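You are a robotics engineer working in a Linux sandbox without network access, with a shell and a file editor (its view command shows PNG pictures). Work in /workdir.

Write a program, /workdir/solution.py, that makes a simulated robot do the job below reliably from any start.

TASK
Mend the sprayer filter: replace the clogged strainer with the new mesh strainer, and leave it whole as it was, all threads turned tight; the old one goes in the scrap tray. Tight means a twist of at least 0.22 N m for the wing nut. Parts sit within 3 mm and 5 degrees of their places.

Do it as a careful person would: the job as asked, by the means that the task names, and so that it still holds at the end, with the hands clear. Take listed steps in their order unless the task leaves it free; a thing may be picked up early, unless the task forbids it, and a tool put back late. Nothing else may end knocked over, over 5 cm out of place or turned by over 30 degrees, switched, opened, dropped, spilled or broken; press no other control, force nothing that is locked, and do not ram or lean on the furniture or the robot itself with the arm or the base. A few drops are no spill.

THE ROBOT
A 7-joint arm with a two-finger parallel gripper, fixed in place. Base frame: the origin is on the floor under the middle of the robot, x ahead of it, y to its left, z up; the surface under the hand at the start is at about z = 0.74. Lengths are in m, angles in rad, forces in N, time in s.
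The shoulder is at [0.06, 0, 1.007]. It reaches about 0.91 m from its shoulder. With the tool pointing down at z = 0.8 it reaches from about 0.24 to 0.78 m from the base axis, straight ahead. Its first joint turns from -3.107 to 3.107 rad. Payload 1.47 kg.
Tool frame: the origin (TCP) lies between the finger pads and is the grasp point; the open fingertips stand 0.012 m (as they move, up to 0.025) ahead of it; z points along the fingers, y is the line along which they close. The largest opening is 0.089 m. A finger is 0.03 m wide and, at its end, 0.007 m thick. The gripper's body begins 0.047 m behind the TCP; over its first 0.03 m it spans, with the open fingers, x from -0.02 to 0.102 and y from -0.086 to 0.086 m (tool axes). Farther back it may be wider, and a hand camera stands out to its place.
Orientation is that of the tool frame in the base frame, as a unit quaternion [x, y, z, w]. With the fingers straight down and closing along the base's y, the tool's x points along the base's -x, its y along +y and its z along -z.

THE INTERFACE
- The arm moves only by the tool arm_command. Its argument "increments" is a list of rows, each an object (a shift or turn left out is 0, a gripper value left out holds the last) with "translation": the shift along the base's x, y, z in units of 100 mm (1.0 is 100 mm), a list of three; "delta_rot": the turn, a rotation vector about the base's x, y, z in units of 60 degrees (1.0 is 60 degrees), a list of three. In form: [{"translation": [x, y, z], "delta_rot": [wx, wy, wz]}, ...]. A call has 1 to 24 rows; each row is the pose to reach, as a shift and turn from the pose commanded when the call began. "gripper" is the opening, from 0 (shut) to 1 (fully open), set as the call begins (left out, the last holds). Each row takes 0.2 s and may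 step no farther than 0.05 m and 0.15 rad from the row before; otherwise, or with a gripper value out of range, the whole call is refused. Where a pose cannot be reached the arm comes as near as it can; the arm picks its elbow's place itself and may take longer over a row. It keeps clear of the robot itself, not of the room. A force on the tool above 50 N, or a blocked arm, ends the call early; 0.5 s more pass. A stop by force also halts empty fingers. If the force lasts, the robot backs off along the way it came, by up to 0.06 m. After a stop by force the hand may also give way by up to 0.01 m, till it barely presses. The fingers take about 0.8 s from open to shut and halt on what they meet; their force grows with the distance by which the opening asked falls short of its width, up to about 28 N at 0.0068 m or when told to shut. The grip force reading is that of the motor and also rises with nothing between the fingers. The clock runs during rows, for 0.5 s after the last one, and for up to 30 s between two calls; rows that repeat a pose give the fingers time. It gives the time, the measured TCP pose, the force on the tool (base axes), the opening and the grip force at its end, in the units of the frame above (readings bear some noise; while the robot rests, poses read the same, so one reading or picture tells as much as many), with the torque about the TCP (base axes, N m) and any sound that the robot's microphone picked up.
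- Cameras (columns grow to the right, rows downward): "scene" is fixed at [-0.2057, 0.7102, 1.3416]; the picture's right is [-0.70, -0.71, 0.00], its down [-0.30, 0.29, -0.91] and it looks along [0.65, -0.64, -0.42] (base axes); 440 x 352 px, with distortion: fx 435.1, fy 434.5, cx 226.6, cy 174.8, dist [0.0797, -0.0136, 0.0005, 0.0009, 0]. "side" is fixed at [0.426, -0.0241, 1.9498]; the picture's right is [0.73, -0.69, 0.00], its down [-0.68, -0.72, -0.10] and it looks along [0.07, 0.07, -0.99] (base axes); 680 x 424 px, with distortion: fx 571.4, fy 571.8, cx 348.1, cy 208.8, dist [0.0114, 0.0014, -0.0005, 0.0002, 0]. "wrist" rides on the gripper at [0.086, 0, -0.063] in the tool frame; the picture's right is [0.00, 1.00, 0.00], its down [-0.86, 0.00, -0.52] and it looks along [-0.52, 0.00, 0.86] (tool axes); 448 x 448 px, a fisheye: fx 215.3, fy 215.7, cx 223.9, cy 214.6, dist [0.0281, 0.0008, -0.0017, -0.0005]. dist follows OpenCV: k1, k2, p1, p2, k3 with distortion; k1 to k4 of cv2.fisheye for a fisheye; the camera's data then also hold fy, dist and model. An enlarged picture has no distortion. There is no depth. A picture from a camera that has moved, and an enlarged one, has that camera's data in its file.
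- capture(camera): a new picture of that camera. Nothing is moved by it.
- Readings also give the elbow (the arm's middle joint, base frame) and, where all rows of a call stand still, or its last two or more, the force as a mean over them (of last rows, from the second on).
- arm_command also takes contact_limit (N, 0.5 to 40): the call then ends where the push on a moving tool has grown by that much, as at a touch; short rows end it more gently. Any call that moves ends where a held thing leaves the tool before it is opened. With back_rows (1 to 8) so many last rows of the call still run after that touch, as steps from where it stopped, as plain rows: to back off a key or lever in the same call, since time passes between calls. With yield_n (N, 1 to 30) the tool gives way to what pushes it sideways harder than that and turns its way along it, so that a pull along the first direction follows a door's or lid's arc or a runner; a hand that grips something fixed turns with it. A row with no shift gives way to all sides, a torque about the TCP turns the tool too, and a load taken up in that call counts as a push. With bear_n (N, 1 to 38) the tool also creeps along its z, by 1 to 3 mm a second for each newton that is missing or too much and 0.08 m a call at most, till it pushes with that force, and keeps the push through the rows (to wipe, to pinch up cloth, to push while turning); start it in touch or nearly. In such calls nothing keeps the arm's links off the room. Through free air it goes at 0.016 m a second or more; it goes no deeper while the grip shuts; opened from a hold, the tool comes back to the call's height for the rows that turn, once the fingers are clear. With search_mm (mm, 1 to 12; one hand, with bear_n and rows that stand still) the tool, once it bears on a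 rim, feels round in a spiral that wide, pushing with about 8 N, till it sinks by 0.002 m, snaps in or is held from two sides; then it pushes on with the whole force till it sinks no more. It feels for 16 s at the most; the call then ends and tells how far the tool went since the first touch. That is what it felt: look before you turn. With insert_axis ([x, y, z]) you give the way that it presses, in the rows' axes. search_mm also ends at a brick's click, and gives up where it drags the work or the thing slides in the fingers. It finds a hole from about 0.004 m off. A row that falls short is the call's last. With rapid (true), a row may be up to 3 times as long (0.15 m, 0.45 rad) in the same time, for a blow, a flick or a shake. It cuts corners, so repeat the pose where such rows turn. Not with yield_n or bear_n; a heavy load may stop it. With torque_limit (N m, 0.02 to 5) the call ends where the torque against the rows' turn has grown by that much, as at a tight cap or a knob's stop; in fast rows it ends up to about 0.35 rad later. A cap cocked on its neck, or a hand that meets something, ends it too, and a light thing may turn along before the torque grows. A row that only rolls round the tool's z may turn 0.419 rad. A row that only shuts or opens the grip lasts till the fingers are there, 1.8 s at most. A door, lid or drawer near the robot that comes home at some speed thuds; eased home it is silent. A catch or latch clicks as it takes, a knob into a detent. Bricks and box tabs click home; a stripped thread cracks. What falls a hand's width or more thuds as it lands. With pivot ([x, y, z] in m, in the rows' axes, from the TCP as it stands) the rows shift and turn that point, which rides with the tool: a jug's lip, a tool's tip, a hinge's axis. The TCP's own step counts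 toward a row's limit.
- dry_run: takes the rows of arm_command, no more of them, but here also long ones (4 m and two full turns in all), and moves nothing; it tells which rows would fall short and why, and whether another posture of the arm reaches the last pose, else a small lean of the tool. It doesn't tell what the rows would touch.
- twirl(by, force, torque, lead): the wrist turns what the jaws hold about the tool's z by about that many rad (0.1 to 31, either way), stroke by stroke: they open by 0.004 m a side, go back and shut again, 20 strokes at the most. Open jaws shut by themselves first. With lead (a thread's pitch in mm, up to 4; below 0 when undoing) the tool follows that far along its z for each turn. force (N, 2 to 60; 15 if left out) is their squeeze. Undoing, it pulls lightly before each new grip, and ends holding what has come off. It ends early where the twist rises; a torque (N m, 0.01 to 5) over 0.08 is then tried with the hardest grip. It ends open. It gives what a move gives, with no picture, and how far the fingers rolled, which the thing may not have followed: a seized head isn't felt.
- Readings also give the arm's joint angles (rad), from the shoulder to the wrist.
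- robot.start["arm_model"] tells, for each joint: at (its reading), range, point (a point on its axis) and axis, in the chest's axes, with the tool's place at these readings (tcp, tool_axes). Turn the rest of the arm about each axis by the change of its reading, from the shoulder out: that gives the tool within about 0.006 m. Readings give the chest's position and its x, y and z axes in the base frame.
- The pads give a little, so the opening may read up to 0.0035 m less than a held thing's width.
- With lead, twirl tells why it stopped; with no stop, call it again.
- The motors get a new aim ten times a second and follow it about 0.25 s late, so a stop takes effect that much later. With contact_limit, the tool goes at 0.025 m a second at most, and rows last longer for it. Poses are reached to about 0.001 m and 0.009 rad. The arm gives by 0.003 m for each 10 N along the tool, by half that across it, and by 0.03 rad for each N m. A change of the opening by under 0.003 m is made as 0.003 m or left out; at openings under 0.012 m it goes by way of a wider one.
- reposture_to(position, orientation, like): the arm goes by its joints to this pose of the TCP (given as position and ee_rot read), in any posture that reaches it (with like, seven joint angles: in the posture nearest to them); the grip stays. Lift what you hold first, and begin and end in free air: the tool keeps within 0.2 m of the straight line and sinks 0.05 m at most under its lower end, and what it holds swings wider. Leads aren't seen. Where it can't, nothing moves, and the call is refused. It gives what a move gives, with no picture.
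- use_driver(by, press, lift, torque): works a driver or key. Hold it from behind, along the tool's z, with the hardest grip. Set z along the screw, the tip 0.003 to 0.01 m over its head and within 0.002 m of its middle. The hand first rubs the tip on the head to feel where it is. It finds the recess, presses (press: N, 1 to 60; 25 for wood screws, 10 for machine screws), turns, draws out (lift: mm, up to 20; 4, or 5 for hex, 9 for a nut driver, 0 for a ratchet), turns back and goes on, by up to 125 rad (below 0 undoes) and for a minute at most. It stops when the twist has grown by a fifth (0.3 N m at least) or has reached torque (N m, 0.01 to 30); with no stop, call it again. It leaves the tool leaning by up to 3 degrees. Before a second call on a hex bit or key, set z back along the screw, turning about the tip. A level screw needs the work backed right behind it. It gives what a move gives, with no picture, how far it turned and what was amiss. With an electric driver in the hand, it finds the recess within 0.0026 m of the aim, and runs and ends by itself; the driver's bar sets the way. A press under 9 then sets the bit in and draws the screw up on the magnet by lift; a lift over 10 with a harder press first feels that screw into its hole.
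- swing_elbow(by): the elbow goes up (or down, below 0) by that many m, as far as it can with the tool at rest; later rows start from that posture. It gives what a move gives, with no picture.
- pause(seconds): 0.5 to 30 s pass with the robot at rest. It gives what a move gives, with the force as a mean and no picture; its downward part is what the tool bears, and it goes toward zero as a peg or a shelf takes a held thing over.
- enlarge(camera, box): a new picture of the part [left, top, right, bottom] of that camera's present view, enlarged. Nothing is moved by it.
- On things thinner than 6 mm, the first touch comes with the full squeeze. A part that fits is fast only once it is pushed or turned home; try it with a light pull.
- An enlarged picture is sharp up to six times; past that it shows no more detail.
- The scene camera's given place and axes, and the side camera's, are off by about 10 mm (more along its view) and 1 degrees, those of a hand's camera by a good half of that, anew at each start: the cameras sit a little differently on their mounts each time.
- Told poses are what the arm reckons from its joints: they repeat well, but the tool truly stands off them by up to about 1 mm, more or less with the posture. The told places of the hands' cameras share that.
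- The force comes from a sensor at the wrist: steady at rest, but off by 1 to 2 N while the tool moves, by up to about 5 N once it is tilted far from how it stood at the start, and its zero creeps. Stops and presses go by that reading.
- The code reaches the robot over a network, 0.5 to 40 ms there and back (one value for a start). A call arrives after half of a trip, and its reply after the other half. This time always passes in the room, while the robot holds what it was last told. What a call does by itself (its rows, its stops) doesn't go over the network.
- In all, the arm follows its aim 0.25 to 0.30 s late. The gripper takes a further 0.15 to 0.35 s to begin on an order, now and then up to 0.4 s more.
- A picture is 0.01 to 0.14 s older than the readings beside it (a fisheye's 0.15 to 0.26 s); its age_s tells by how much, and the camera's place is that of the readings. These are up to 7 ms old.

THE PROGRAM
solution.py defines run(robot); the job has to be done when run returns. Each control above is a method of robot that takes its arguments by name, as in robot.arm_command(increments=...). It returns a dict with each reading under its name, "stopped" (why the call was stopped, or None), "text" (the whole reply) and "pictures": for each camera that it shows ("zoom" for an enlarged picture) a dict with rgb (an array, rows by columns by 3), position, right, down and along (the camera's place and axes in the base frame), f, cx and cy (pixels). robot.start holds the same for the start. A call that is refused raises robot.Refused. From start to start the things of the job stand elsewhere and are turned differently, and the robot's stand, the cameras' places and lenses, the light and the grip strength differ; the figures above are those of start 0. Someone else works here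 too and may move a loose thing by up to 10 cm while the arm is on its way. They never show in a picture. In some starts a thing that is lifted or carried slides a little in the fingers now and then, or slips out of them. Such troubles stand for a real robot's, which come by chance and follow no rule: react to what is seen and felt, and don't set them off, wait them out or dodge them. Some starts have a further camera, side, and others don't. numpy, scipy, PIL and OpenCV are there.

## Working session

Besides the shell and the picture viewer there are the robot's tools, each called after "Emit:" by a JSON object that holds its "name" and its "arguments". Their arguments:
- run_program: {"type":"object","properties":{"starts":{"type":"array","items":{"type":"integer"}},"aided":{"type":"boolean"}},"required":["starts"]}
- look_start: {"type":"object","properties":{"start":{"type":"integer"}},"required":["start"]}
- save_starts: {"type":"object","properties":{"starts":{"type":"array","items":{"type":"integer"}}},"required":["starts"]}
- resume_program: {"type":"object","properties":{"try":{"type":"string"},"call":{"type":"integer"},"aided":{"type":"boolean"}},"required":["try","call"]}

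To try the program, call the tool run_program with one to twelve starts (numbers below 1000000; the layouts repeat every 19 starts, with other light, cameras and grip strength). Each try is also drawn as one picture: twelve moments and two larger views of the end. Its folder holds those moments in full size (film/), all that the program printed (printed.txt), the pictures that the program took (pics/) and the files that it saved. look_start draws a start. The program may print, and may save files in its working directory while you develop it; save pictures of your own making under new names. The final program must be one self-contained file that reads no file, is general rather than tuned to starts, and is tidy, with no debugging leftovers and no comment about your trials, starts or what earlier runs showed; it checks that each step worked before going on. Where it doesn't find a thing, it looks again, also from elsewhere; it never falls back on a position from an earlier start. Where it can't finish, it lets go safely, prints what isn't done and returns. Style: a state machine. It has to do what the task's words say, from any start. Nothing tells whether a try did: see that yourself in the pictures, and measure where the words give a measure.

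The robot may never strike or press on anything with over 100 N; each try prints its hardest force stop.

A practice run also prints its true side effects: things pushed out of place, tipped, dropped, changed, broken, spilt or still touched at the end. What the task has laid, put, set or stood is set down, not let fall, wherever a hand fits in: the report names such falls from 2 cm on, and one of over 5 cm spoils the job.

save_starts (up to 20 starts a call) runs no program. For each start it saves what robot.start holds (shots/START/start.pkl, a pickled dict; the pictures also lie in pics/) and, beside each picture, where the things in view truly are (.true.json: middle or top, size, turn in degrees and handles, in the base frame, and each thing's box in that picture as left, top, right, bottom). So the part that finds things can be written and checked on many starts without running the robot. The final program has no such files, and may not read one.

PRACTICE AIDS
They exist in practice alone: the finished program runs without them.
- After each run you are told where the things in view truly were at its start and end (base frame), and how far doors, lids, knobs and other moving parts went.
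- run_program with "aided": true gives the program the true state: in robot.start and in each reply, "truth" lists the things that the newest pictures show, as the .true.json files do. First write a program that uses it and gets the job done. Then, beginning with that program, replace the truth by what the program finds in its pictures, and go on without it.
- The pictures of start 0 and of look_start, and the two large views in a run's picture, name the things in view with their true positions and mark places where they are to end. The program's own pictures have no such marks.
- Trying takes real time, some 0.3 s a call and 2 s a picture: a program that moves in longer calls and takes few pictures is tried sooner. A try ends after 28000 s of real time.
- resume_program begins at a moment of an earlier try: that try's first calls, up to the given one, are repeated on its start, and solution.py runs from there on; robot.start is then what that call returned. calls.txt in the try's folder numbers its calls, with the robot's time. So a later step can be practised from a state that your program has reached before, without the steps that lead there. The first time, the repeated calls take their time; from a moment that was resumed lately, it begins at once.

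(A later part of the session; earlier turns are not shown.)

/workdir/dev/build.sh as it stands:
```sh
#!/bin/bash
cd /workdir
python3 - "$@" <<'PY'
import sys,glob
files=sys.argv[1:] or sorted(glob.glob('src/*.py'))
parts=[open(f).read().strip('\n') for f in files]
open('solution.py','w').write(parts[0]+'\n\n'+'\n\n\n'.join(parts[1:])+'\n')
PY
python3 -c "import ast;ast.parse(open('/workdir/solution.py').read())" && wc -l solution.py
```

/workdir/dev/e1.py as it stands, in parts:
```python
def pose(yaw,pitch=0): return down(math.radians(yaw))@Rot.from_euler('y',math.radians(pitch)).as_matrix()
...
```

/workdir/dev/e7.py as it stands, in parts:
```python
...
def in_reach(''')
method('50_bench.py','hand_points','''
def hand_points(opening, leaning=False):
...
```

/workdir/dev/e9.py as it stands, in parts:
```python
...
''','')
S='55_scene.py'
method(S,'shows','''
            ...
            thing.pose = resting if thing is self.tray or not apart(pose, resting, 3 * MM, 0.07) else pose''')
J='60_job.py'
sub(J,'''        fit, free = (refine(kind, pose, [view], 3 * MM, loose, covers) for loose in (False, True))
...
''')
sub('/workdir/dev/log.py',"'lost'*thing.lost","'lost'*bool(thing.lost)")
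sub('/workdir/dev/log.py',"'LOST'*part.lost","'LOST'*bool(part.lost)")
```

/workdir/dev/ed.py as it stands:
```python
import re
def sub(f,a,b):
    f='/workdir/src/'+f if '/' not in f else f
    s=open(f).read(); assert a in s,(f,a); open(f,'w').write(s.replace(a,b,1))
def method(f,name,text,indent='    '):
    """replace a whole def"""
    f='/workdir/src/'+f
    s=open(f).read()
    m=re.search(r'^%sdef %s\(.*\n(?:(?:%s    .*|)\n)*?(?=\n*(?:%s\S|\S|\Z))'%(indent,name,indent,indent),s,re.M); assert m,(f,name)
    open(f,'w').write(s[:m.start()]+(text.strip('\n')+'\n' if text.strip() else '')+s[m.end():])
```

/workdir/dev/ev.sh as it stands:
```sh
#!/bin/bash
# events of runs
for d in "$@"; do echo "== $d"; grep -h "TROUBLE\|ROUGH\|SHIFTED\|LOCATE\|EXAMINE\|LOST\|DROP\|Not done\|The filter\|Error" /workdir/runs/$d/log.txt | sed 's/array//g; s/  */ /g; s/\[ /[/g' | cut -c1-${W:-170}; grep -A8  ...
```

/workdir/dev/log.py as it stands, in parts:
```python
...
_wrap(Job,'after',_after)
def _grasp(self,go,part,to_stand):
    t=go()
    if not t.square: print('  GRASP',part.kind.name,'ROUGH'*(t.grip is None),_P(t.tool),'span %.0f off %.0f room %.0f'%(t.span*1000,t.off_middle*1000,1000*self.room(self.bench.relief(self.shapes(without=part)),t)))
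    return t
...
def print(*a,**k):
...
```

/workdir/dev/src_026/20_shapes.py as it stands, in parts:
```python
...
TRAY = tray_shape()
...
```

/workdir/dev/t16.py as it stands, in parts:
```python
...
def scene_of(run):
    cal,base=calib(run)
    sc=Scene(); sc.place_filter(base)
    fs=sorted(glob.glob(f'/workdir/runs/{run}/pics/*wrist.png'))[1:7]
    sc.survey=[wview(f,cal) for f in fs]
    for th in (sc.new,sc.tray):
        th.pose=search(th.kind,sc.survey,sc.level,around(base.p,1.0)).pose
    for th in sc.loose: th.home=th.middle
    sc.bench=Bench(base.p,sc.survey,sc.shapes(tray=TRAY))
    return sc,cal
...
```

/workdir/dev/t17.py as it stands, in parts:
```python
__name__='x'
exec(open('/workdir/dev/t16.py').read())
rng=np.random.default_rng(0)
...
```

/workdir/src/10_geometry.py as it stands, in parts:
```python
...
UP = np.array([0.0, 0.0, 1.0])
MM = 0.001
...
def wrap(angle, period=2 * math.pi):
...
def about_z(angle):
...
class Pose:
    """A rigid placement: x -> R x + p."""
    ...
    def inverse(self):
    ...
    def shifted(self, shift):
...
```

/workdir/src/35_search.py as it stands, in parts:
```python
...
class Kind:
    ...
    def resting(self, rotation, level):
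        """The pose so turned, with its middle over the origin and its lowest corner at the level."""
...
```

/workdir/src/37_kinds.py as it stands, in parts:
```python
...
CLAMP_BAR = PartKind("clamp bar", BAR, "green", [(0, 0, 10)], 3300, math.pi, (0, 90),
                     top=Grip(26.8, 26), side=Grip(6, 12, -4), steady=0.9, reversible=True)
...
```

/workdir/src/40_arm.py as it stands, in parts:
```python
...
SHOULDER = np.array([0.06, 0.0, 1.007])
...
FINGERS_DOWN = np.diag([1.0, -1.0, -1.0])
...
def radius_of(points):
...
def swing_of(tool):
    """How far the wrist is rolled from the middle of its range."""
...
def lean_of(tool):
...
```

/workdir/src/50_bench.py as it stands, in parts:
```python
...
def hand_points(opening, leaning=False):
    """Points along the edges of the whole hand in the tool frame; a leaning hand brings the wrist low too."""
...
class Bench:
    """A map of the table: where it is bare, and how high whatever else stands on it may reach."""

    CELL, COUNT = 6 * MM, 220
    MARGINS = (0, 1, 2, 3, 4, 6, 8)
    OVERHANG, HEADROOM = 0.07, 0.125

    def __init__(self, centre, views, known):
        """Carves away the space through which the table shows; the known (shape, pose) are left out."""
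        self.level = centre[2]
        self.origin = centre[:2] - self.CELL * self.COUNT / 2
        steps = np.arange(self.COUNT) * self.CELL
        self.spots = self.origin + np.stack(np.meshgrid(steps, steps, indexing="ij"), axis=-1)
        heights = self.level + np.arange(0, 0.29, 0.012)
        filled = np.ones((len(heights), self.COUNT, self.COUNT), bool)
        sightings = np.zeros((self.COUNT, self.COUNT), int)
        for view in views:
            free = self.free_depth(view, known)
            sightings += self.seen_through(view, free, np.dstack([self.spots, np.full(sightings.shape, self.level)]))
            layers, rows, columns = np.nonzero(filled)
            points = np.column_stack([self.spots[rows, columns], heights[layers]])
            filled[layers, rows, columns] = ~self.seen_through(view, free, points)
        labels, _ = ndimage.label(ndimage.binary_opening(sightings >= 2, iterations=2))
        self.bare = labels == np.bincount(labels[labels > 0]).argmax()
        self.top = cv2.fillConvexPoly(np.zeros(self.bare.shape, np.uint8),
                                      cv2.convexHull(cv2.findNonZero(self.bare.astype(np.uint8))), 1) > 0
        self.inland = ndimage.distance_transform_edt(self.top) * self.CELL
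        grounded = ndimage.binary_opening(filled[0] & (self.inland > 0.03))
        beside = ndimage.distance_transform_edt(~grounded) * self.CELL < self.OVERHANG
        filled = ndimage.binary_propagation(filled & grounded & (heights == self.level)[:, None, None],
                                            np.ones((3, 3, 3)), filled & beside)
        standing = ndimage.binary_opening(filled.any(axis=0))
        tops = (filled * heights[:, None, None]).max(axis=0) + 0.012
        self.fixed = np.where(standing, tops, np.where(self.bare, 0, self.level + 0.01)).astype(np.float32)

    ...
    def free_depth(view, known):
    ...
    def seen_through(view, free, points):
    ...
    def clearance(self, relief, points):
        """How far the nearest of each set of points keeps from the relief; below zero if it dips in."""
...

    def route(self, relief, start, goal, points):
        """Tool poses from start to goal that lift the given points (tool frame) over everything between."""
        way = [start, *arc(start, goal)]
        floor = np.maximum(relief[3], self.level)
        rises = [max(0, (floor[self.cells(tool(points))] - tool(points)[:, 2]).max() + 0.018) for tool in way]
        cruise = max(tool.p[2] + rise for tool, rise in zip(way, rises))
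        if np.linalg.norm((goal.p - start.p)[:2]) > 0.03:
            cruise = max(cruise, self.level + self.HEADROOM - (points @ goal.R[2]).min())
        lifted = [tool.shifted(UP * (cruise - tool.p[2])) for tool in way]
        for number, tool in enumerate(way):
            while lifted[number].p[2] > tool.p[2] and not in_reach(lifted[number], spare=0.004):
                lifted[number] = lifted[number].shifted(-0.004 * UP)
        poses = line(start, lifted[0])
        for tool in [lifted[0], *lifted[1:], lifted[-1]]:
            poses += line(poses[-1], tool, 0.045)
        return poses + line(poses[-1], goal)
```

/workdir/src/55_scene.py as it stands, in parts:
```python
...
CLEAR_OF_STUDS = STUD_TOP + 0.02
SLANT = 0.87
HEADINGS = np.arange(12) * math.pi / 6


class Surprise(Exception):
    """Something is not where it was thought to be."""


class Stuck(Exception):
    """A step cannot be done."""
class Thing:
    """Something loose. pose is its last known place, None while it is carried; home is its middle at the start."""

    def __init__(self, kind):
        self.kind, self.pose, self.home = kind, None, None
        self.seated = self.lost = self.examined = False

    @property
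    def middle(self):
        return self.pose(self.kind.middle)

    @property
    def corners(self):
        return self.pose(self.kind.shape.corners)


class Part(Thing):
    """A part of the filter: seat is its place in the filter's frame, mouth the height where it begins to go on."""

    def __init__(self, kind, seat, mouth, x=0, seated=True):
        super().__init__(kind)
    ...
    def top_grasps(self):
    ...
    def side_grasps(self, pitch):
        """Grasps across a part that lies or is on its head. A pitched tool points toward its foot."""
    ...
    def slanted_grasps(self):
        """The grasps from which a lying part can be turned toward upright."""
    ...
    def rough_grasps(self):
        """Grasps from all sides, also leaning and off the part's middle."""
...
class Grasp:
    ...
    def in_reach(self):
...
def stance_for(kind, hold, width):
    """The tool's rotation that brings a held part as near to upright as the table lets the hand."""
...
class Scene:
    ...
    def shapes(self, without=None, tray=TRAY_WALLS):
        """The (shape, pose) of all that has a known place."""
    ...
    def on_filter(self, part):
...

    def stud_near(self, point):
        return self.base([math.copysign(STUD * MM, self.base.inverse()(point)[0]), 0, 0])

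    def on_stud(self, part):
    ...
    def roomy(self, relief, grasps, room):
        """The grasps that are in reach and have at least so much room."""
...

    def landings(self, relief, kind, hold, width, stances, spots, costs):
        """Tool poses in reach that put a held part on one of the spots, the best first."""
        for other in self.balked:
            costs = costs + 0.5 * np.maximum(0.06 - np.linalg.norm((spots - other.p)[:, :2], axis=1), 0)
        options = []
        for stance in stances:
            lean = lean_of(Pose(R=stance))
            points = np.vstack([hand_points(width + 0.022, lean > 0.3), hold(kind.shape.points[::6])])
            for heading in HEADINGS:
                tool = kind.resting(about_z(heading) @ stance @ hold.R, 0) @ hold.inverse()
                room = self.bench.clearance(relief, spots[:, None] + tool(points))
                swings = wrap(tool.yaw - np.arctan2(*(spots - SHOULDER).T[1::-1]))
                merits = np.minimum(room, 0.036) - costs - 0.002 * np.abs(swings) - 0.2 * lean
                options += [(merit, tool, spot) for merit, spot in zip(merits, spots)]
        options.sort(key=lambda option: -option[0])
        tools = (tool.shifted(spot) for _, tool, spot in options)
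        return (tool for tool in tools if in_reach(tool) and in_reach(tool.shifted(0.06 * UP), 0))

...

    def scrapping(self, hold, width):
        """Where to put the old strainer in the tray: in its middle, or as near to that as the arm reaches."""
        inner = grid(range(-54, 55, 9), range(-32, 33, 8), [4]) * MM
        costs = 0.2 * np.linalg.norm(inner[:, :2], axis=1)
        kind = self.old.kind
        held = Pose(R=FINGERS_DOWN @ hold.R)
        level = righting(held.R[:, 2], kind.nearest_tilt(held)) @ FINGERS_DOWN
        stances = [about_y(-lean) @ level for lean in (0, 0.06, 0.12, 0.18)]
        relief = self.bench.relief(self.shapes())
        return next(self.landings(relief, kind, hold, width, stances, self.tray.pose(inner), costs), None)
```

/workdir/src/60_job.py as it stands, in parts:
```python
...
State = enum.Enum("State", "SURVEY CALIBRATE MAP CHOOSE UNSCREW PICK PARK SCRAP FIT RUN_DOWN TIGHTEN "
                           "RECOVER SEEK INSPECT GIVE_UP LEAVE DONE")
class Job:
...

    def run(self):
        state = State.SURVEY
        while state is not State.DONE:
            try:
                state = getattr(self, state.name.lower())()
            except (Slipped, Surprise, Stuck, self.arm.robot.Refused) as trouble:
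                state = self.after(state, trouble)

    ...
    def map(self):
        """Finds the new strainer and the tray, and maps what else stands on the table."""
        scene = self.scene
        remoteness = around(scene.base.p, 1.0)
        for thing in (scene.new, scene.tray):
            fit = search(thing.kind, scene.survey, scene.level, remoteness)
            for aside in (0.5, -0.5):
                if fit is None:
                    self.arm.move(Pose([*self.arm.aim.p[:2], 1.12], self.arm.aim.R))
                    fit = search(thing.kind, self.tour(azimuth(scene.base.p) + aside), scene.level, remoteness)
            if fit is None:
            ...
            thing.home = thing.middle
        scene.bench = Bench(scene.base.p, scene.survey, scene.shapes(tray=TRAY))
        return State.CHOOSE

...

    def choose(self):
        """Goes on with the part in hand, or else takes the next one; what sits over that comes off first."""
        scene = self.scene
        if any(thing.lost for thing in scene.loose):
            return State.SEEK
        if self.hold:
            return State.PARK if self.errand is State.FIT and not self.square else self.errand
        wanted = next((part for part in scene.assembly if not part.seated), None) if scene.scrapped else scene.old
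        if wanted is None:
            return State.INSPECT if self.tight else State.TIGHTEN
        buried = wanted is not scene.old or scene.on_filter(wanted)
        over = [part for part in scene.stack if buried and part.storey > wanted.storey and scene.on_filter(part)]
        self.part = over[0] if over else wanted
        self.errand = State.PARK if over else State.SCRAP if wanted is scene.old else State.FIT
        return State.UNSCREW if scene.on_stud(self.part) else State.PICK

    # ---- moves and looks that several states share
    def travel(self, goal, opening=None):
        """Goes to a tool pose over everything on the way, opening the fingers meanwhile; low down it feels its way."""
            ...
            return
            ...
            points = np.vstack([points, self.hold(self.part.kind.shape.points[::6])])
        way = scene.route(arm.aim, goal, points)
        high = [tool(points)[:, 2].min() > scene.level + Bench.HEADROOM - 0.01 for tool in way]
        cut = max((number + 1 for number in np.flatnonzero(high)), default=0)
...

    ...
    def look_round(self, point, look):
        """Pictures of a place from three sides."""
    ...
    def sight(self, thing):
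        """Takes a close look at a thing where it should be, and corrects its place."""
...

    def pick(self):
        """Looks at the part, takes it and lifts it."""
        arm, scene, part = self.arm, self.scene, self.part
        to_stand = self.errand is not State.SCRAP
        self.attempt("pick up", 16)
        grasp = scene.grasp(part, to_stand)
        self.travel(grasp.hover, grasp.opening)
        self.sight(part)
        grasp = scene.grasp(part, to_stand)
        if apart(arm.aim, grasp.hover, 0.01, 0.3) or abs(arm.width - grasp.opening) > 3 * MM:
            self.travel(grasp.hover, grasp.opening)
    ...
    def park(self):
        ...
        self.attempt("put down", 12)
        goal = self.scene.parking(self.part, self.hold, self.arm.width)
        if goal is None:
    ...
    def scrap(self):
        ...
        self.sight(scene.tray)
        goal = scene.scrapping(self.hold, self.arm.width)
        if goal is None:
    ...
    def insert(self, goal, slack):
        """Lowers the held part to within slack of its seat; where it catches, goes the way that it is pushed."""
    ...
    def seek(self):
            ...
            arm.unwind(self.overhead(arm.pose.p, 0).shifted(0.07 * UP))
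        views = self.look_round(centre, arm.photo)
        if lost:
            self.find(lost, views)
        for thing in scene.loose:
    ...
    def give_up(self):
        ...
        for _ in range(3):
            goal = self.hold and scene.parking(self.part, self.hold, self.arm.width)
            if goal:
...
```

```bash
cd /workdir && python3 - <<'E'
import sys; sys.path.insert(0,'dev')
from ed import *
f='50_bench.py'
method(f,'__init__','''
    def __init__(self, centre):
        self.level = centre[2]
        self.origin = centre[:2] - self.CELL * self.COUNT / 2
        steps = np.arange(self.COUNT) * self.CELL
        self.spots = self.origin + np.stack(np.meshgrid(steps, steps, indexing="ij"), axis=-1)
        self.heights = self.level + np.arange(0, 0.29, 0.012)
        self.filled = np.ones((len(self.heights), self.COUNT, self.COUNT), bool)
        self.sightings = np.zeros((self.COUNT, self.COUNT), int)
        self.bare = self.top = self.inland = self.fixed = None

    def carve(self, views, known=()):
        """Carves away the space through which the table shows; the known (shape, pose) are left out."""
        table = np.dstack([self.spots, np.full(self.sightings.shape, self.level)])
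        for view in views:
            free = self.free_depth(view, known)
            self.sightings += self.seen_through(view, free, table)
            layers, rows, columns = np.nonzero(self.filled)
            points = np.column_stack([self.spots[rows, columns], self.heights[layers]])
            self.filled[layers, rows, columns] = ~self.seen_through(view, free, points)
        labels, _ = ndimage.label(ndimage.binary_opening(self.sightings >= 2, iterations=2))
        self.bare = labels == np.bincount(labels[labels > 0]).argmax()
        self.top = cv2.fillConvexPoly(np.zeros(self.bare.shape, np.uint8),
                                      cv2.convexHull(cv2.findNonZero(self.bare.astype(np.uint8))), 1) > 0
        self.inland = ndimage.distance_transform_edt(self.top) * self.CELL
        feet = np.zeros_like(self.filled)
        feet[0] = ndimage.binary_opening(self.filled[0] & (self.inland > 0.03))
        beside = ndimage.distance_transform_edt(~feet[0]) * self.CELL < self.OVERHANG
        standing = ndimage.binary_propagation(feet, np.ones((3, 3, 3)), self.filled & beside)
        tops = (standing * self.heights[:, None, None]).max(axis=0) + 0.012
        flat = np.where(self.bare, 0, self.level + 0.01)
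        self.fixed = np.where(ndimage.binary_opening(standing.any(axis=0)), tops, flat).astype(np.float32)
''')
sub(f,'    OVERHANG, HEADROOM = 0.07, 0.125\n','    OVERHANG = 0.07\n')
sub(f,'def route(self, relief, start, goal, points):','def route(self, relief, start, goal, points, headroom):')
sub(f,'floor = np.maximum(relief[3], self.level)','floor = np.maximum(relief[4], self.level)')
sub(f,'self.level + self.HEADROOM - ','self.level + headroom - ')
f='55_scene.py'
sub(f,'''SLANT = 0.87
''','''HEADROOM, CARRYING_HEIGHT = 0.125, 0.04
SLANT = 0.87
''')
method(f,'route','''
    def route(self, start, goal, points, headroom):
        return self.bench.route(self.bench.relief(self.shapes()), start, goal, points, headroom)
''')
sub(f,'''    def stud_near(self, point):''','''    def cramped(self, part):
        """Whether a part that is off its seat has come to rest on the filter or close by it."""
        return not part.seated and bool((np.abs(self.base.inverse()(part.middle)[:2]) < [0.1, 0.075]).all())

    def stud_near(self, point):''')
method(f,'grasp','''
    def grasp(self, part, to_stand, least_room=-0.03):
        """The best grasp of a part, if there is one; a lying part is taken aslant if it is to stand and can be."""
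        relief = self.bench.relief([] if part.seated else self.shapes(without=part))

        def merit(grasp):
            askew = part.upright and abs(wrap(grasp.tool.yaw - part.pose.yaw, math.pi)) > 0.1
            room = self.room(relief, grasp)
            if grasp.grip is None:
                return min(room, 0.008) - 0.3 * grasp.off_middle - 0.004 * lean_of(grasp.tool) - 0.1 * grasp.span
            return room - 0.002 * abs(swing_of(grasp.tool)) - 0.008 * askew - 0.15 * grasp.off_middle

        if part.upright:
            grasps = self.roomy(relief, part.top_grasps(), -1 if part.seated else 0)
        else:
            grasps = self.roomy(relief, part.slanted_grasps() if to_stand else [], 0.005)
            grasps = grasps or self.roomy(relief, part.side_grasps(0), 0)
        return max(grasps or self.roomy(relief, part.rough_grasps(), least_room), key=merit, default=None)

    def in_the_way(self, wanted):
        """The topmost part that has to come off the filter before the wanted one can be taken or put on."""
        parts = [part for part in (*self.stack, self.new) if part is not wanted and self.on_filter(part)]
        if wanted.seated:
            parts = [part for part in parts if part.corners[:, 2].max() > wanted.corners[:, 2].max()]
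        elif not self.cramped(wanted):
            parts = [part for part in parts if wanted is not self.old and part.storey > wanted.storey]
        elif self.on_stud(wanted) or self.grasp(wanted, True, least_room=-3 * MM):
            return None
        return max(parts, key=lambda part: part.corners[:, 2].max(), default=None)
''')
method(f,'landings','''
    def landings(self, relief, kind, hand, stances, spots, costs):
        """Tool poses in reach that put a held part on one of the spots, the best first."""
        start, hold, width = hand
        for other in self.balked:
            costs = costs + 0.5 * np.maximum(0.06 - np.linalg.norm((spots - other.p)[:, :2], axis=1), 0)
        options = []
        for stance in stances:
            lean = lean_of(Pose(R=stance))
            points = np.vstack([hand_points(width + 0.022, lean > 0.3), hold(kind.shape.points[::6])])
            for heading in HEADINGS:
                tool = kind.resting(about_z(heading) @ stance @ hold.R, 0) @ hold.inverse()
                room = self.bench.clearance(relief, spots[:, None] + tool(points))
                swings = wrap(tool.yaw - np.arctan2(*(spots - SHOULDER).T[1::-1]))
                turning = np.abs(swings) + np.abs(swings - swing_of(start))
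                merits = np.minimum(room, 0.036) - costs - 0.002 * turning - 0.2 * lean
                options += [(merit, tool, spot) for merit, spot in zip(merits, spots)]
        options.sort(key=lambda option: -option[0])
        tools = (tool.shifted(spot) for _, tool, spot in options)
        return (tool for tool in tools if in_reach(tool) and in_reach(tool.shifted(0.06 * UP), 0))
''')
method(f,'parking','''
    def parking(self, part, hand):
        """Where to put a part on the bare table: near the hand, off the edges and away from the other parts.

        One that cannot be stood up from this hold is laid where the hand can come at it aslant.
        """
        bench, kind = self.bench, part.kind
        spots = np.dstack([bench.spots, np.full(bench.bare.shape, self.level)])[::3, ::3]
        inland, near = bench.inland[::3, ::3], np.linalg.norm(spots - self.base.p, axis=2) < 0.42
        chosen = bench.bare[::3, ::3] & (inland > 0.05) & (np.abs(radius_of(spots) - 0.47) < 0.17) & near
        spots, inland = spots[chosen], inland[chosen]
        costs = 0.08 * np.linalg.norm((spots - hand.pose.p)[:, :2], axis=1) + 0.1 * np.maximum(0.15 - inland, 0)
        for other in [*self.stack, self.new]:
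            if other.pose and not other.seated:
                gaps = np.linalg.norm((spots - other.middle)[:, :2], axis=1) - kind.size / 2
                costs += 0.4 * np.maximum((0.075 if other is self.new else 0.05) - gaps, 0)
        relief = bench.relief(self.shapes(tray=TRAY))
        laid = copy.copy(part)
        for tool in self.landings(relief, kind, hand, [stance_for(kind, hand.hold, hand.width)], spots, costs):
            laid.pose = tool @ hand.hold
            stands = laid.pose.tilt < kind.steady + 0.1 or kind is CLAMP_BAR
            handy = stands or self.roomy(relief, laid.slanted_grasps(), 0.016)
            if handy and not self.cramped(laid) and in_reach(tool.shifted(HEADROOM * UP), 0):
                return tool
        return None
''')
sub(f,'def scrapping(self, hold, width):','def scrapping(self, hand):')
sub(f,'held = Pose(R=FINGERS_DOWN @ hold.R)','held = Pose(R=FINGERS_DOWN @ hand.hold.R)')
sub(f,'self.landings(relief, kind, hold, width, stances, self.tray','self.landings(relief, kind, hand, stances, self.tray')
sub(f,'''

class Surprise(Exception):''','''
Hand = collections.namedtuple("Hand", "pose hold width")


class Surprise(Exception):''')
f='60_job.py'
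sub(f,'''        scene.bench = Bench(scene.base.p, scene.survey, scene.shapes(tray=TRAY))
''','''        scene.bench = Bench(scene.base.p)
        scene.bench.carve(scene.survey, scene.shapes(tray=TRAY))
''')
method(f,'choose','''
    def choose(self):
        """Goes on with the part in hand, or else takes the next one; what is in its way comes off first."""
        scene = self.scene
        if any(thing.lost for thing in scene.loose):
            return State.SEEK
        if self.hold:
            return State.PARK if self.errand is State.FIT and not self.square else self.errand
        missing = [part for part in scene.assembly if not part.seated] if scene.scrapped else [scene.old]
        if not missing:
            return State.INSPECT if self.tight else State.TIGHTEN
        wanted = next(filter(scene.cramped, missing), missing[0])
        self.part = scene.in_the_way(wanted) or wanted
        self.errand = State.SCRAP if self.part is scene.old else State.FIT if self.part is missing[0] else State.PARK
        return State.UNSCREW if scene.on_stud(self.part) else State.PICK
''')
sub(f,'''        way = scene.route(arm.aim, goal, points)
        high = [tool(points)[:, 2].min() > scene.level + Bench.HEADROOM - 0.01 for tool in way]''','''        way = scene.route(arm.aim, goal, points, CARRYING_HEIGHT if self.hold else HEADROOM)
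        high = [tool(points)[:, 2].min() > scene.level + HEADROOM - 0.01 for tool in way]''')
sub(f,'''        grasp = scene.grasp(part, to_stand)
        self.travel(grasp.hover, grasp.opening)
        self.sight(part)
        grasp = scene.grasp(part, to_stand)
''','''        grasp = self.planned_grasp()
        self.travel(grasp.hover, grasp.opening)
        self.sight(part)
        grasp = self.planned_grasp()
''')
sub(f,'''        to_stand = self.errand is not State.SCRAP
''','')
sub(f,'''    def pick(self):''','''    def planned_grasp(self):
        grasp = self.scene.grasp(self.part, to_stand=self.errand is not State.SCRAP)
        if grasp is None:
            raise Stuck(f"the hand cannot get at the {self.part.kind.name}")
        return grasp

    def pick(self):''')
sub(f,'goal = self.scene.parking(self.part, self.hold, self.arm.width)','goal = self.scene.parking(self.part, self.hand)')
sub(f,'goal = scene.scrapping(self.hold, self.arm.width)','goal = scene.scrapping(self.hand)')
sub(f,'goal = self.hold and scene.parking(self.part, self.hold, self.arm.width)','goal = self.hold and scene.parking(self.part, self.hand)')
sub(f,'''    def run(self):''','''    @property
    def hand(self):
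        return Hand(self.arm.aim, self.hold, self.arm.width)

    def run(self):''')
sub(f,'''        views = self.look_round(centre, arm.photo)
''','''        views = self.look_round(centre, arm.photo)
        scene.bench.carve(views)
''')
sub('dev/log.py','''def _grasp(self,go,part,to_stand):
    t=go()
    if not t.square:''','''def _grasp(self,go,part,*a,**k):
    t=go()
    if t is None: print('  NO GRASP',part.kind.name)
    elif not t.square:''')
sub('dev/t16.py','sc.bench=Bench(base.p,sc.survey,sc.shapes(tray=TRAY))','sc.bench=Bench(base.p); sc.bench.carve(sc.survey,sc.shapes(tray=TRAY))')
E
grep -n "HEADROOM" src/*.py; awk 'length>120{print FILENAME": "FNR}' src/*.py; python3 dev/t16.py 028_start7
```

```text
src/55_scene.py:5:HEADROOM, CARRYING_HEIGHT = 0.125, 0.04
src/55_scene.py:349:            if handy and not self.cramped(laid) and in_reach(tool.shifted(HEADROOM * UP), 0):
src/60_job.py:162:        way = scene.route(arm.aim, goal, points, CARRYING_HEIGHT if self.hold else HEADROOM)
src/60_job.py:163:        high = [tool(points)[:, 2].min() > scene.level + HEADROOM - 0.01 for tool in way]
028_start7 False 12
```

```bash
cd /workdir && python3 - <<'E'
import sys; sys.path.insert(0,'dev')
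from ed import *
f='55_scene.py'
method(f,'in_the_way','''
    def in_the_way(self, wanted):
        """The topmost part that has to come off the filter before the wanted one can be taken or put on."""
        parts = [part for part in (*self.stack, self.new) if part is not wanted and self.on_filter(part)]
        if not self.cramped(wanted) or self.on_stud(wanted) or self.grasp(wanted, True, least_room=-3 * MM):
            buried = wanted is not self.old or self.on_filter(wanted)
            parts = [part for part in parts if buried and min(part.storey, part.top - self.level) > wanted.storey]
        return max(parts, key=lambda part: part.top, default=None)
''')
sub(f,'''        return self.pose(self.kind.shape.corners)

''','''        return self.pose(self.kind.shape.corners)

    @property
    def top(self):
        return self.corners[:, 2].max()

''')
E
dev/build.sh src/*.py dev/log.py
```

```text
2095 solution.py
```

Emit:
{"name": "run_program", "arguments": {"starts": [5,12,13,14,107,108,109,110,111,112,113,114]}}

```text
start 5: the program ran to its end; ended at 1013 s after 637 calls; force stops 0; side effects: none; picture: runs/029_start5/film.png
truly, at the start (base frame, m): mesh strainer middle [0.432, -0.174, 0.778], turned 53.0 degrees; filter housing middle [0.52, 0.02, 0.84], turned -90.0 degrees; clamp bar middle [0.52, 0.02, 0.9], turned -90.0 degrees; wing nut middle [0.52, 0.068, 0.919], turned -90.0 degrees; wing nut middle [0.52, -0.028, 0.919], turned -90.0 degrees; scrap tray top [0.407, 0.269, 0.744], turned -117.0 degrees; peg block middle [0.51, -0.25, 0.758], turned -82.0 degrees
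truly, at the end (base frame, m): mesh strainer middle [0.521, 0.02, 0.832], turned -37.0 degrees; filter housing middle [0.52, 0.02, 0.84], turned -90.0 degrees; clamp bar middle [0.519, 0.019, 0.9], turned 90.0 degrees; wing nut middle [0.52, 0.068, 0.919], turned -106.0 degrees; wing nut middle [0.52, -0.028, 0.919], turned 146.0 degrees; clogged strainer middle [0.406, 0.268, 0.782], turned -148.0 degrees; scrap tray top [0.407, 0.269, 0.744], turned -117.0 degrees; scrap tray middle [0.407, 0.269, 0.76], turned -117.0 degrees
The filter is mended.

start 12: the program ran to its end; ended at 968 s after 588 calls; force stops 0; side effects: none; picture: runs/029_start12/film.png
truly, at the start (base frame, m): mesh strainer middle [0.659, 0.175, 0.778], turned 136.0 degrees; filter housing middle [0.389, 0.417, 0.84], turned -45.0 degrees; clamp bar middle [0.389, 0.417, 0.9], turned -45.0 degrees; wing nut middle [0.355, 0.451, 0.919], turned -45.0 degrees; wing nut middle [0.423, 0.383, 0.919], turned -45.0 degrees; scrap tray top [0.15, 0.557, 0.744], turned -11.0 degrees; peg block middle [0.573, 0.219, 0.758], turned -37.0 degrees
truly, at the end (base frame, m): mesh strainer middle [0.389, 0.417, 0.832], turned 114.0 degrees; filter housing middle [0.388, 0.417, 0.84], turned -49.0 degrees; clamp bar middle [0.389, 0.417, 0.9], turned -45.0 degrees; wing nut middle [0.355, 0.451, 0.919], turned -45.0 degrees; wing nut middle [0.423, 0.383, 0.919], turned -54.0 degrees; clogged strainer middle [0.149, 0.556, 0.782], turned -96.0 degrees; scrap tray top [0.15, 0.557, 0.744], turned -11.0 degrees; scrap tray middle [0.15, 0.557, 0.76], turned -11.0 degrees
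The filter is mended.

start 13: the program ran to its end; ended at 1019 s after 642 calls; force stops 0; side effects: none; picture: runs/029_start13/film.png
truly, at the start (base frame, m): mesh strainer middle [0.367, 0.39, 0.778], turned 10.0 degrees; filter housing middle [0.354, 0.523, 0.84], turned -45.0 degrees; clamp bar middle [0.354, 0.523, 0.9], turned -45.0 degrees; wing nut middle [0.32, 0.557, 0.919], turned -45.0 degrees; wing nut middle [0.387, 0.489, 0.919], turned -45.0 degrees; scrap tray top [0.121, 0.612, 0.744], turned -18.0 degrees; scrap tray middle [0.121, 0.612, 0.76], turned -18.0 degrees
truly, at the end (base frame, m): mesh strainer middle [0.354, 0.523, 0.832], turned -31.0 degrees; filter housing middle [0.354, 0.524, 0.84], turned -46.0 degrees; clamp bar middle [0.354, 0.523, 0.9], turned -45.0 degrees; wing nut middle [0.32, 0.557, 0.919], turned -75.0 degrees; wing nut middle [0.387, 0.489, 0.919], turned -50.0 degrees; clogged strainer middle [0.121, 0.611, 0.782], turned -90.0 degrees; scrap tray top [0.121, 0.612, 0.744], turned -18.0 degrees; scrap tray middle [0.121, 0.612, 0.76], turned -18.0 degrees
The filter is mended.

start 14: the program ran to its end; ended at 918 s after 576 calls; force stops 0; side effects: none; picture: runs/029_start14/film.png
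truly, at the start (base frame, m): mesh strainer middle [0.439, -0.17, 0.778], turned -153.0 degrees; filter housing middle [0.52, 0.07, 0.84], turned -90.0 degrees; clamp bar middle [0.52, 0.07, 0.9], turned -90.0 degrees; wing nut middle [0.52, 0.118, 0.919], turned -90.0 degrees; wing nut middle [0.52, 0.022, 0.919], turned -90.0 degrees; scrap tray top [0.612, 0.338, 0.744], turned -68.0 degrees
truly, at the end (base frame, m): mesh strainer middle [0.52, 0.069, 0.832], turned 117.0 degrees; filter housing middle [0.52, 0.07, 0.84], turned -85.0 degrees; clamp bar middle [0.521, 0.069, 0.9], turned -90.0 degrees; wing nut middle [0.52, 0.118, 0.919], turned -90.0 degrees; wing nut middle [0.52, 0.022, 0.919], turned 84.0 degrees; clogged strainer middle [0.611, 0.338, 0.782], turned -144.0 degrees; scrap tray top [0.612, 0.338, 0.744], turned -68.0 degrees; scrap tray middle [0.612, 0.338, 0.76], turned -68.0 degrees
The filter is mended.

start 107: the program ran to its end; ended at 995 s after 608 calls; force stops 0; side effects: none; picture: runs/029_start107/film.png
truly, at the start (base frame, m): mesh strainer middle [0.659, 0.175, 0.778], turned 136.0 degrees; filter housing middle [0.389, 0.417, 0.84], turned -45.0 degrees; clamp bar middle [0.389, 0.417, 0.9], turned -45.0 degrees; wing nut middle [0.355, 0.451, 0.919], turned -45.0 degrees; wing nut middle [0.423, 0.383, 0.919], turned -45.0 degrees; scrap tray top [0.15, 0.557, 0.744], turned -11.0 degrees
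truly, at the end (base frame, m): mesh strainer middle [0.39, 0.418, 0.832], turned 114.0 degrees; filter housing middle [0.39, 0.418, 0.84], turned -45.0 degrees; clamp bar middle [0.389, 0.418, 0.9], turned -45.0 degrees; wing nut middle [0.355, 0.451, 0.919], turned -38.0 degrees; wing nut middle [0.423, 0.383, 0.919], turned 128.0 degrees; clogged strainer middle [0.15, 0.557, 0.782], turned -96.0 degrees; scrap tray top [0.15, 0.557, 0.744], turned -11.0 degrees; scrap tray middle [0.15, 0.557, 0.76], turned -11.0 degrees
The filter is mended.

start 108: the program ran to its end; ended at 924 s after 583 calls; force stops 0; side effects: none; picture: runs/029_start108/film.png
truly, at the start (base frame, m): mesh strainer middle [0.367, 0.39, 0.778], turned 10.0 degrees; filter housing middle [0.354, 0.523, 0.84], turned -45.0 degrees; clamp bar middle [0.354, 0.523, 0.9], turned -45.0 degrees; wing nut middle [0.32, 0.557, 0.919], turned -45.0 degrees; wing nut middle [0.387, 0.489, 0.919], turned -45.0 degrees; scrap tray top [0.121, 0.612, 0.744], turned -18.0 degrees
truly, at the end (base frame, m): mesh strainer middle [0.353, 0.523, 0.832], turned -34.0 degrees; filter housing middle [0.353, 0.523, 0.84], turned -45.0 degrees; clamp bar middle [0.353, 0.524, 0.9], turned -46.0 degrees; wing nut middle [0.32, 0.557, 0.919], turned -73.0 degrees; wing nut middle [0.387, 0.489, 0.919], turned -56.0 degrees; clogged strainer middle [0.121, 0.612, 0.782], turned -83.0 degrees; scrap tray top [0.121, 0.612, 0.744], turned -18.0 degrees; scrap tray middle [0.121, 0.612, 0.76], turned -18.0 degrees
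The filter is mended.

start 109: the program ran to its end; ended at 927 s after 575 calls; force stops 0; side effects: none; picture: runs/029_start109/film.png
truly, at the start (base frame, m): mesh strainer middle [0.439, -0.17, 0.778], turned -153.0 degrees; filter housing middle [0.52, 0.07, 0.84], turned -90.0 degrees; clamp bar middle [0.52, 0.07, 0.9], turned -90.0 degrees; wing nut middle [0.52, 0.118, 0.919], turned -90.0 degrees; wing nut middle [0.52, 0.022, 0.919], turned -90.0 degrees; scrap tray top [0.612, 0.338, 0.744], turned -68.0 degrees; peg block middle [0.51, -0.2, 0.758], turned -82.0 degrees
truly, at the end (base frame, m): mesh strainer middle [0.52, 0.069, 0.832], turned 117.0 degrees; filter housing middle [0.52, 0.07, 0.84], turned -90.0 degrees; clamp bar middle [0.52, 0.069, 0.9], turned -90.0 degrees; wing nut middle [0.52, 0.118, 0.919], turned -89.0 degrees; wing nut middle [0.52, 0.022, 0.919], turned 80.0 degrees; clogged strainer middle [0.612, 0.338, 0.782], turned -151.0 degrees; scrap tray top [0.612, 0.338, 0.744], turned -68.0 degrees; scrap tray middle [0.612, 0.338, 0.76], turned -68.0 degrees
The filter is mended.

start 110: the program ran to its end; ended at 985 s after 608 calls; force stops 0; side effects: none; picture: runs/029_start110/film.png
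truly, at the start (base frame, m): mesh strainer middle [0.441, -0.128, 0.778], turned 132.0 degrees; filter housing middle [0.52, 0.12, 0.84], turned -90.0 degrees; clamp bar middle [0.52, 0.12, 0.9], turned -90.0 degrees; wing nut middle [0.52, 0.168, 0.919], turned -90.0 degrees; wing nut middle [0.52, 0.072, 0.919], turned -90.0 degrees; scrap tray top [0.521, 0.439, 0.744], turned -91.0 degrees
truly, at the end (base frame, m): mesh strainer middle [0.52, 0.119, 0.832], turned 42.0 degrees; filter housing middle [0.521, 0.12, 0.84], turned -90.0 degrees; clamp bar middle [0.519, 0.12, 0.9], turned -90.0 degrees; wing nut middle [0.52, 0.168, 0.919], turned -113.0 degrees; wing nut middle [0.52, 0.072, 0.919], turned -42.0 degrees; clogged strainer middle [0.521, 0.438, 0.782], turned -150.0 degrees; scrap tray top [0.521, 0.439, 0.744], turned -91.0 degrees; scrap tray middle [0.521, 0.439, 0.76], turned -91.0 degrees
The filter is mended.

start 111: the program ran to its end; ended at 995 s after 618 calls; force stops 0; side effects: none; picture: runs/029_start111/film.png
truly, at the start (base frame, m): mesh strainer middle [0.573, 0.311, 0.778], turned 68.0 degrees; filter housing middle [0.318, 0.559, 0.84], turned -45.0 degrees; clamp bar middle [0.318, 0.559, 0.9], turned -45.0 degrees; wing nut middle [0.284, 0.593, 0.919], turned -45.0 degrees; wing nut middle [0.352, 0.525, 0.919], turned -45.0 degrees; scrap tray top [0.092, 0.766, 0.744], turned -56.0 degrees
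truly, at the end (base frame, m): mesh strainer middle [0.318, 0.558, 0.832], turned 24.0 degrees; filter housing middle [0.318, 0.558, 0.84], turned -45.0 degrees; clamp bar middle [0.318, 0.559, 0.9], turned 135.0 degrees; wing nut middle [0.284, 0.593, 0.919], turned -83.0 degrees; wing nut middle [0.352, 0.525, 0.919], turned 120.0 degrees; clogged strainer middle [0.104, 0.709, 0.782], turned -89.0 degrees; scrap tray top [0.092, 0.766, 0.744], turned -56.0 degrees; scrap tray middle [0.092, 0.766, 0.76], turned -56.0 degrees
The filter is mended.

start 112: the program ran to its end; ended at 922 s after 583 calls; force stops 0; side effects: none; picture: runs/029_start112/film.png
truly, at the start (base frame, m): mesh strainer middle [0.55, -0.117, 0.778], turned -140.0 degrees; filter housing middle [0.47, 0.02, 0.84], turned -90.0 degrees; clamp bar middle [0.47, 0.02, 0.9], turned -90.0 degrees; wing nut middle [0.47, 0.068, 0.919], turned -90.0 degrees; wing nut middle [0.47, -0.028, 0.919], turned -90.0 degrees; scrap tray top [0.565, 0.264, 0.744], turned -74.0 degrees
truly, at the end (base frame, m): mesh strainer middle [0.47, 0.02, 0.832], turned 107.0 degrees; filter housing middle [0.471, 0.02, 0.84], turned -90.0 degrees; clamp bar middle [0.47, 0.019, 0.9], turned -90.0 degrees; wing nut middle [0.47, 0.068, 0.919], turned 91.0 degrees; wing nut middle [0.47, -0.028, 0.919], turned 84.0 degrees; clogged strainer middle [0.564, 0.264, 0.782], turned -150.0 degrees; scrap tray top [0.565, 0.264, 0.744], turned -74.0 degrees; scrap tray middle [0.565, 0.264, 0.76], turned -74.0 degrees
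The filter is mended.

start 113: the program ran to its end; ended at 1212 s after 723 calls; force stops 0; side effects: none; picture: runs/029_start113/film.png
truly, at the start (base frame, m): mesh strainer middle [0.562, -0.143, 0.778], turned 7.0 degrees; filter housing middle [0.52, 0.02, 0.84], turned -90.0 degrees; clamp bar middle [0.52, 0.02, 0.9], turned -90.0 degrees; wing nut middle [0.52, 0.068, 0.919], turned -90.0 degrees; wing nut middle [0.52, -0.028, 0.919], turned -90.0 degrees; scrap tray top [0.507, 0.348, 0.744], turned -105.0 degrees
truly, at the end (base frame, m): mesh strainer middle [0.52, 0.02, 0.832], turned -85.0 degrees; filter housing middle [0.52, 0.02, 0.84], turned -90.0 degrees; clamp bar middle [0.52, 0.019, 0.9], turned -90.0 degrees; wing nut middle [0.52, 0.068, 0.919], turned -90.0 degrees; wing nut middle [0.52, -0.028, 0.919], turned 83.0 degrees; clogged strainer middle [0.507, 0.348, 0.782], turned -153.0 degrees; scrap tray top [0.507, 0.348, 0.744], turned -105.0 degrees; scrap tray middle [0.507, 0.348, 0.76], turned -105.0 degrees
The filter is mended.

start 114: the program ran to its end; ended at 930 s after 575 calls; force stops 0; side effects: none; picture: runs/029_start114/film.png
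truly, at the start (base frame, m): mesh strainer middle [0.397, -0.067, 0.778], turned -146.0 degrees; filter housing middle [0.52, 0.07, 0.84], turned -90.0 degrees; clamp bar middle [0.52, 0.07, 0.9], turned -90.0 degrees; wing nut middle [0.52, 0.118, 0.919], turned -90.0 degrees; wing nut middle [0.52, 0.022, 0.919], turned -90.0 degrees; scrap tray top [0.455, 0.378, 0.744], turned -85.0 degrees
truly, at the end (base frame, m): mesh strainer middle [0.52, 0.069, 0.832], turned 124.0 degrees; filter housing middle [0.52, 0.07, 0.84], turned -90.0 degrees; clamp bar middle [0.52, 0.069, 0.9], turned -90.0 degrees; wing nut middle [0.52, 0.118, 0.919], turned -116.0 degrees; wing nut middle [0.52, 0.022, 0.919], turned -98.0 degrees; clogged strainer middle [0.454, 0.378, 0.782], turned -150.0 degrees; scrap tray top [0.455, 0.378, 0.744], turned -85.0 degrees; scrap tray middle [0.455, 0.378, 0.76], turned -85.0 degrees
The filter is mended.
```

```bash
cd /workdir && rm -rf dev/src_029 && cp -r src dev/src_029 && W=150 dev/ev.sh 029_start{5,12,13,14,107,108,109,110,111,112,113,114}; cat > dev/tw.sh <<'E'
#!/bin/bash
# the last twists of the tightening
for d in "$@"; do echo -n "$d: "; awk '/STATE TIGHTEN/{f=1} f&&/Tz/{for(i=1;i<=NF;i++) if($i=="Tz"){v=$(i+1)}; if(v>0.2){l=v} else if(l){printf "%s ",l; l=0}} END{print ""}' /workdir/runs/$d/log.txt; done
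E
chmod +x dev/tw.sh; dev/tw.sh 029_start{5,12,13,14,107,108,109,110,111,112,113,114}
```

```text
== 029_start5
 TROUBLE FIT Slipped clamp bar #374
 LOCATE clamp bar lost (650.4 91.6 740.5 y55.4 t0.0) mid [650.4 91.6 746.5] q 0.86 sup 0.86 TRUE [] 1s
 EXAMINE clamp bar (650.2 92.0 742.0 y55.4 t4.4) mid [650.6 91.7 748. ] q 0.88 sup 0.88 TRUE [] 1s
The filter is mended.
== 029_start12
 SHIFTED housing #218
 SIGHT stopper loose (304.2 585.1 739.6 y-0.2 t0.0) d(tool) [-0. -0.2 0. ] q 0.00 0.00 LOST
 TROUBLE PICK Surprise stopper #291
 LOCATE stopper lost (290.2 635.8 739.3 y0.0 t0.0) mid [290.2 635.8 751.8] q 0.85 sup 0.85 TRUE [] 1s
 EXAMINE stopper (289.5 636.6 739.4 y-0.0 t0.8) mid [289.4 636.5 751.9] q 0.85 sup 0.85 TRUE [] 1s
The filter is mended.
== 029_start13
 TROUBLE PARK Slipped wing nut #196
 LOCATE wing nut lost (242.1 387.4 748.9 y-66.0 t90.0) mid [230.5 382.2 748.9] q 0.86 sup 0.86 TRUE [] 2s
 EXAMINE wing nut (241.9 387.6 748.7 y-66.7 t89.8) mid [230.2 382.5 748.8] q 0.77 sup 0.77 TRUE [] 2s
The filter is mended.
== 029_start14
 SHIFTED housing #232
The filter is mended.
== 029_start107
 SIGHT wing nut loose (251.4 369.3 740.2 y87.1 t0.0) d(tool) [-0.4 -0.1 -0. ] q 0.01 0.01 LOST
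 TROUBLE PICK Surprise wing nut #449
 LOCATE wing nut lost (284.0 318.9 740.3 y84.7 t0.0) mid [284. 318.9 753. ] q 0.85 sup 0.85 TRUE [] 1s
 EXAMINE wing nut (283.6 318.7 741.7 y83.5 t0.2) mid [283.6 318.8 754.4] q 0.76 sup 0.76 TRUE [] 1s
 LOCATE clogged strainer None TRUE [] 2s
The filter is mended.
== 029_start108
The filter is mended.
== 029_start109
The filter is mended.
== 029_start110
 SIGHT stopper loose (652.0 17.9 739.8 y-90.2 t0.0) d(tool) [-1.1 -0.4 -0. ] q 0.00 0.00 LOST
 TROUBLE PICK Surprise stopper #310
 LOCATE stopper lost (675.3 -30.9 739.8 y0.0 t0.0) mid [675.3 -30.9 752.3] q 0.80 sup 0.80 TRUE [] 1s
 EXAMINE stopper (675.0 -30.9 741.8 y0.0 t0.9) mid [674.8 -30.8 754.3] q 0.71 sup 0.71 TRUE [] 1s
The filter is mended.
== 029_start111
 SHIFTED clamp bar #356
 TROUBLE PARK Slipped clamp bar #357
 LOCATE clamp bar lost (261.9 463.6 740.0 y131.9 t0.0) mid [261.9 463.6 746. ] q 0.86 sup 0.86 TRUE [] 1s
 EXAMINE clamp bar (262.0 464.1 739.8 y132.0 t0.2) mid [262. 464. 745.8] q 0.93 sup 0.93 TRUE [] 1s
The filter is mended.
== 029_start112
The filter is mended.
== 029_start113
 TROUBLE PARK Slipped stopper #249
 LOCATE stopper lost (439.0 218.6 758.0 y-107.5 t116.0) mid [428.3 222. 752.5] q 0.78 sup 0.78 TRUE [] 1s
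 EXAMINE stopper (425.1 232.3 760.0 y16.5 t116.0) mid [428.2 221.5 754.5] q 0.59 sup 0.59 TRUE [] 1s
 TROUBLE FIT Slipped mesh strainer #299
 LOCATE mesh strainer lost (662.6 -139.3 753.5 y-88.9 t90.0) mid [624.6 -140. 753.5] q 0.77 sup 0.77 TRUE [] 1s
 EXAMINE mesh strainer (586.5 -140.5 754.6 y90.5 t90.1) mid [624.5 -140.1 754.5] q 0.69 sup 0.69 TRUE [] 1s
 GRASP mesh strainer ROUGH (601.2 -146.6 770.8 y-164.5 t25.8) span 47 off 16 room 12
 GRASP mesh strainer ROUGH (600.7 -147.2 770.8 y-164.1 t25.8) span 47 off 16 room 6
 SIGHT mesh strainer loose (451.0 -337.0 739.9 y-42.2 t0.0) d(tool) [0.4 -0.7 0. ] q 0.22 0.28 LOST
 TROUBLE PICK Surprise mesh strainer #345
 LOCATE mesh strainer lost (459.7 -344.1 739.5 y0.0 t0.0) mid [459.7 -344.1 777.5] q 0.81 sup 0.81 TRUE [] 1s
 EXAMINE mesh strainer (459.5 -344.4 740.1 y0.0 t0.2) mid [459.4 -344.3 778.1] q 0.73 sup 0.73 TRUE [] 1s
The filter is mended.
== 029_start114
The filter is mended.
029_start5: 0.22 0.46 0.27 0.41 0.48 
029_start12: 0.37 0.47 0.23 0.39 
029_start13: 0.22 0.43 0.38 0.24 0.42 
029_start14: 0.39 0.45 0.49 
029_start107: 0.41 0.42 0.43 
029_start108: 0.41 0.4 0.45 
029_start109: 0.41 0.41 0.46 
029_start110: 0.42 0.46 0.47 
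029_start111: 0.4 0.21 0.43 0.55 
029_start112: 0.41 0.39 0.38 
029_start113: 0.4 0.22 0.42 0.5 
029_start114: 0.21 0.47 0.37 0.36 
```

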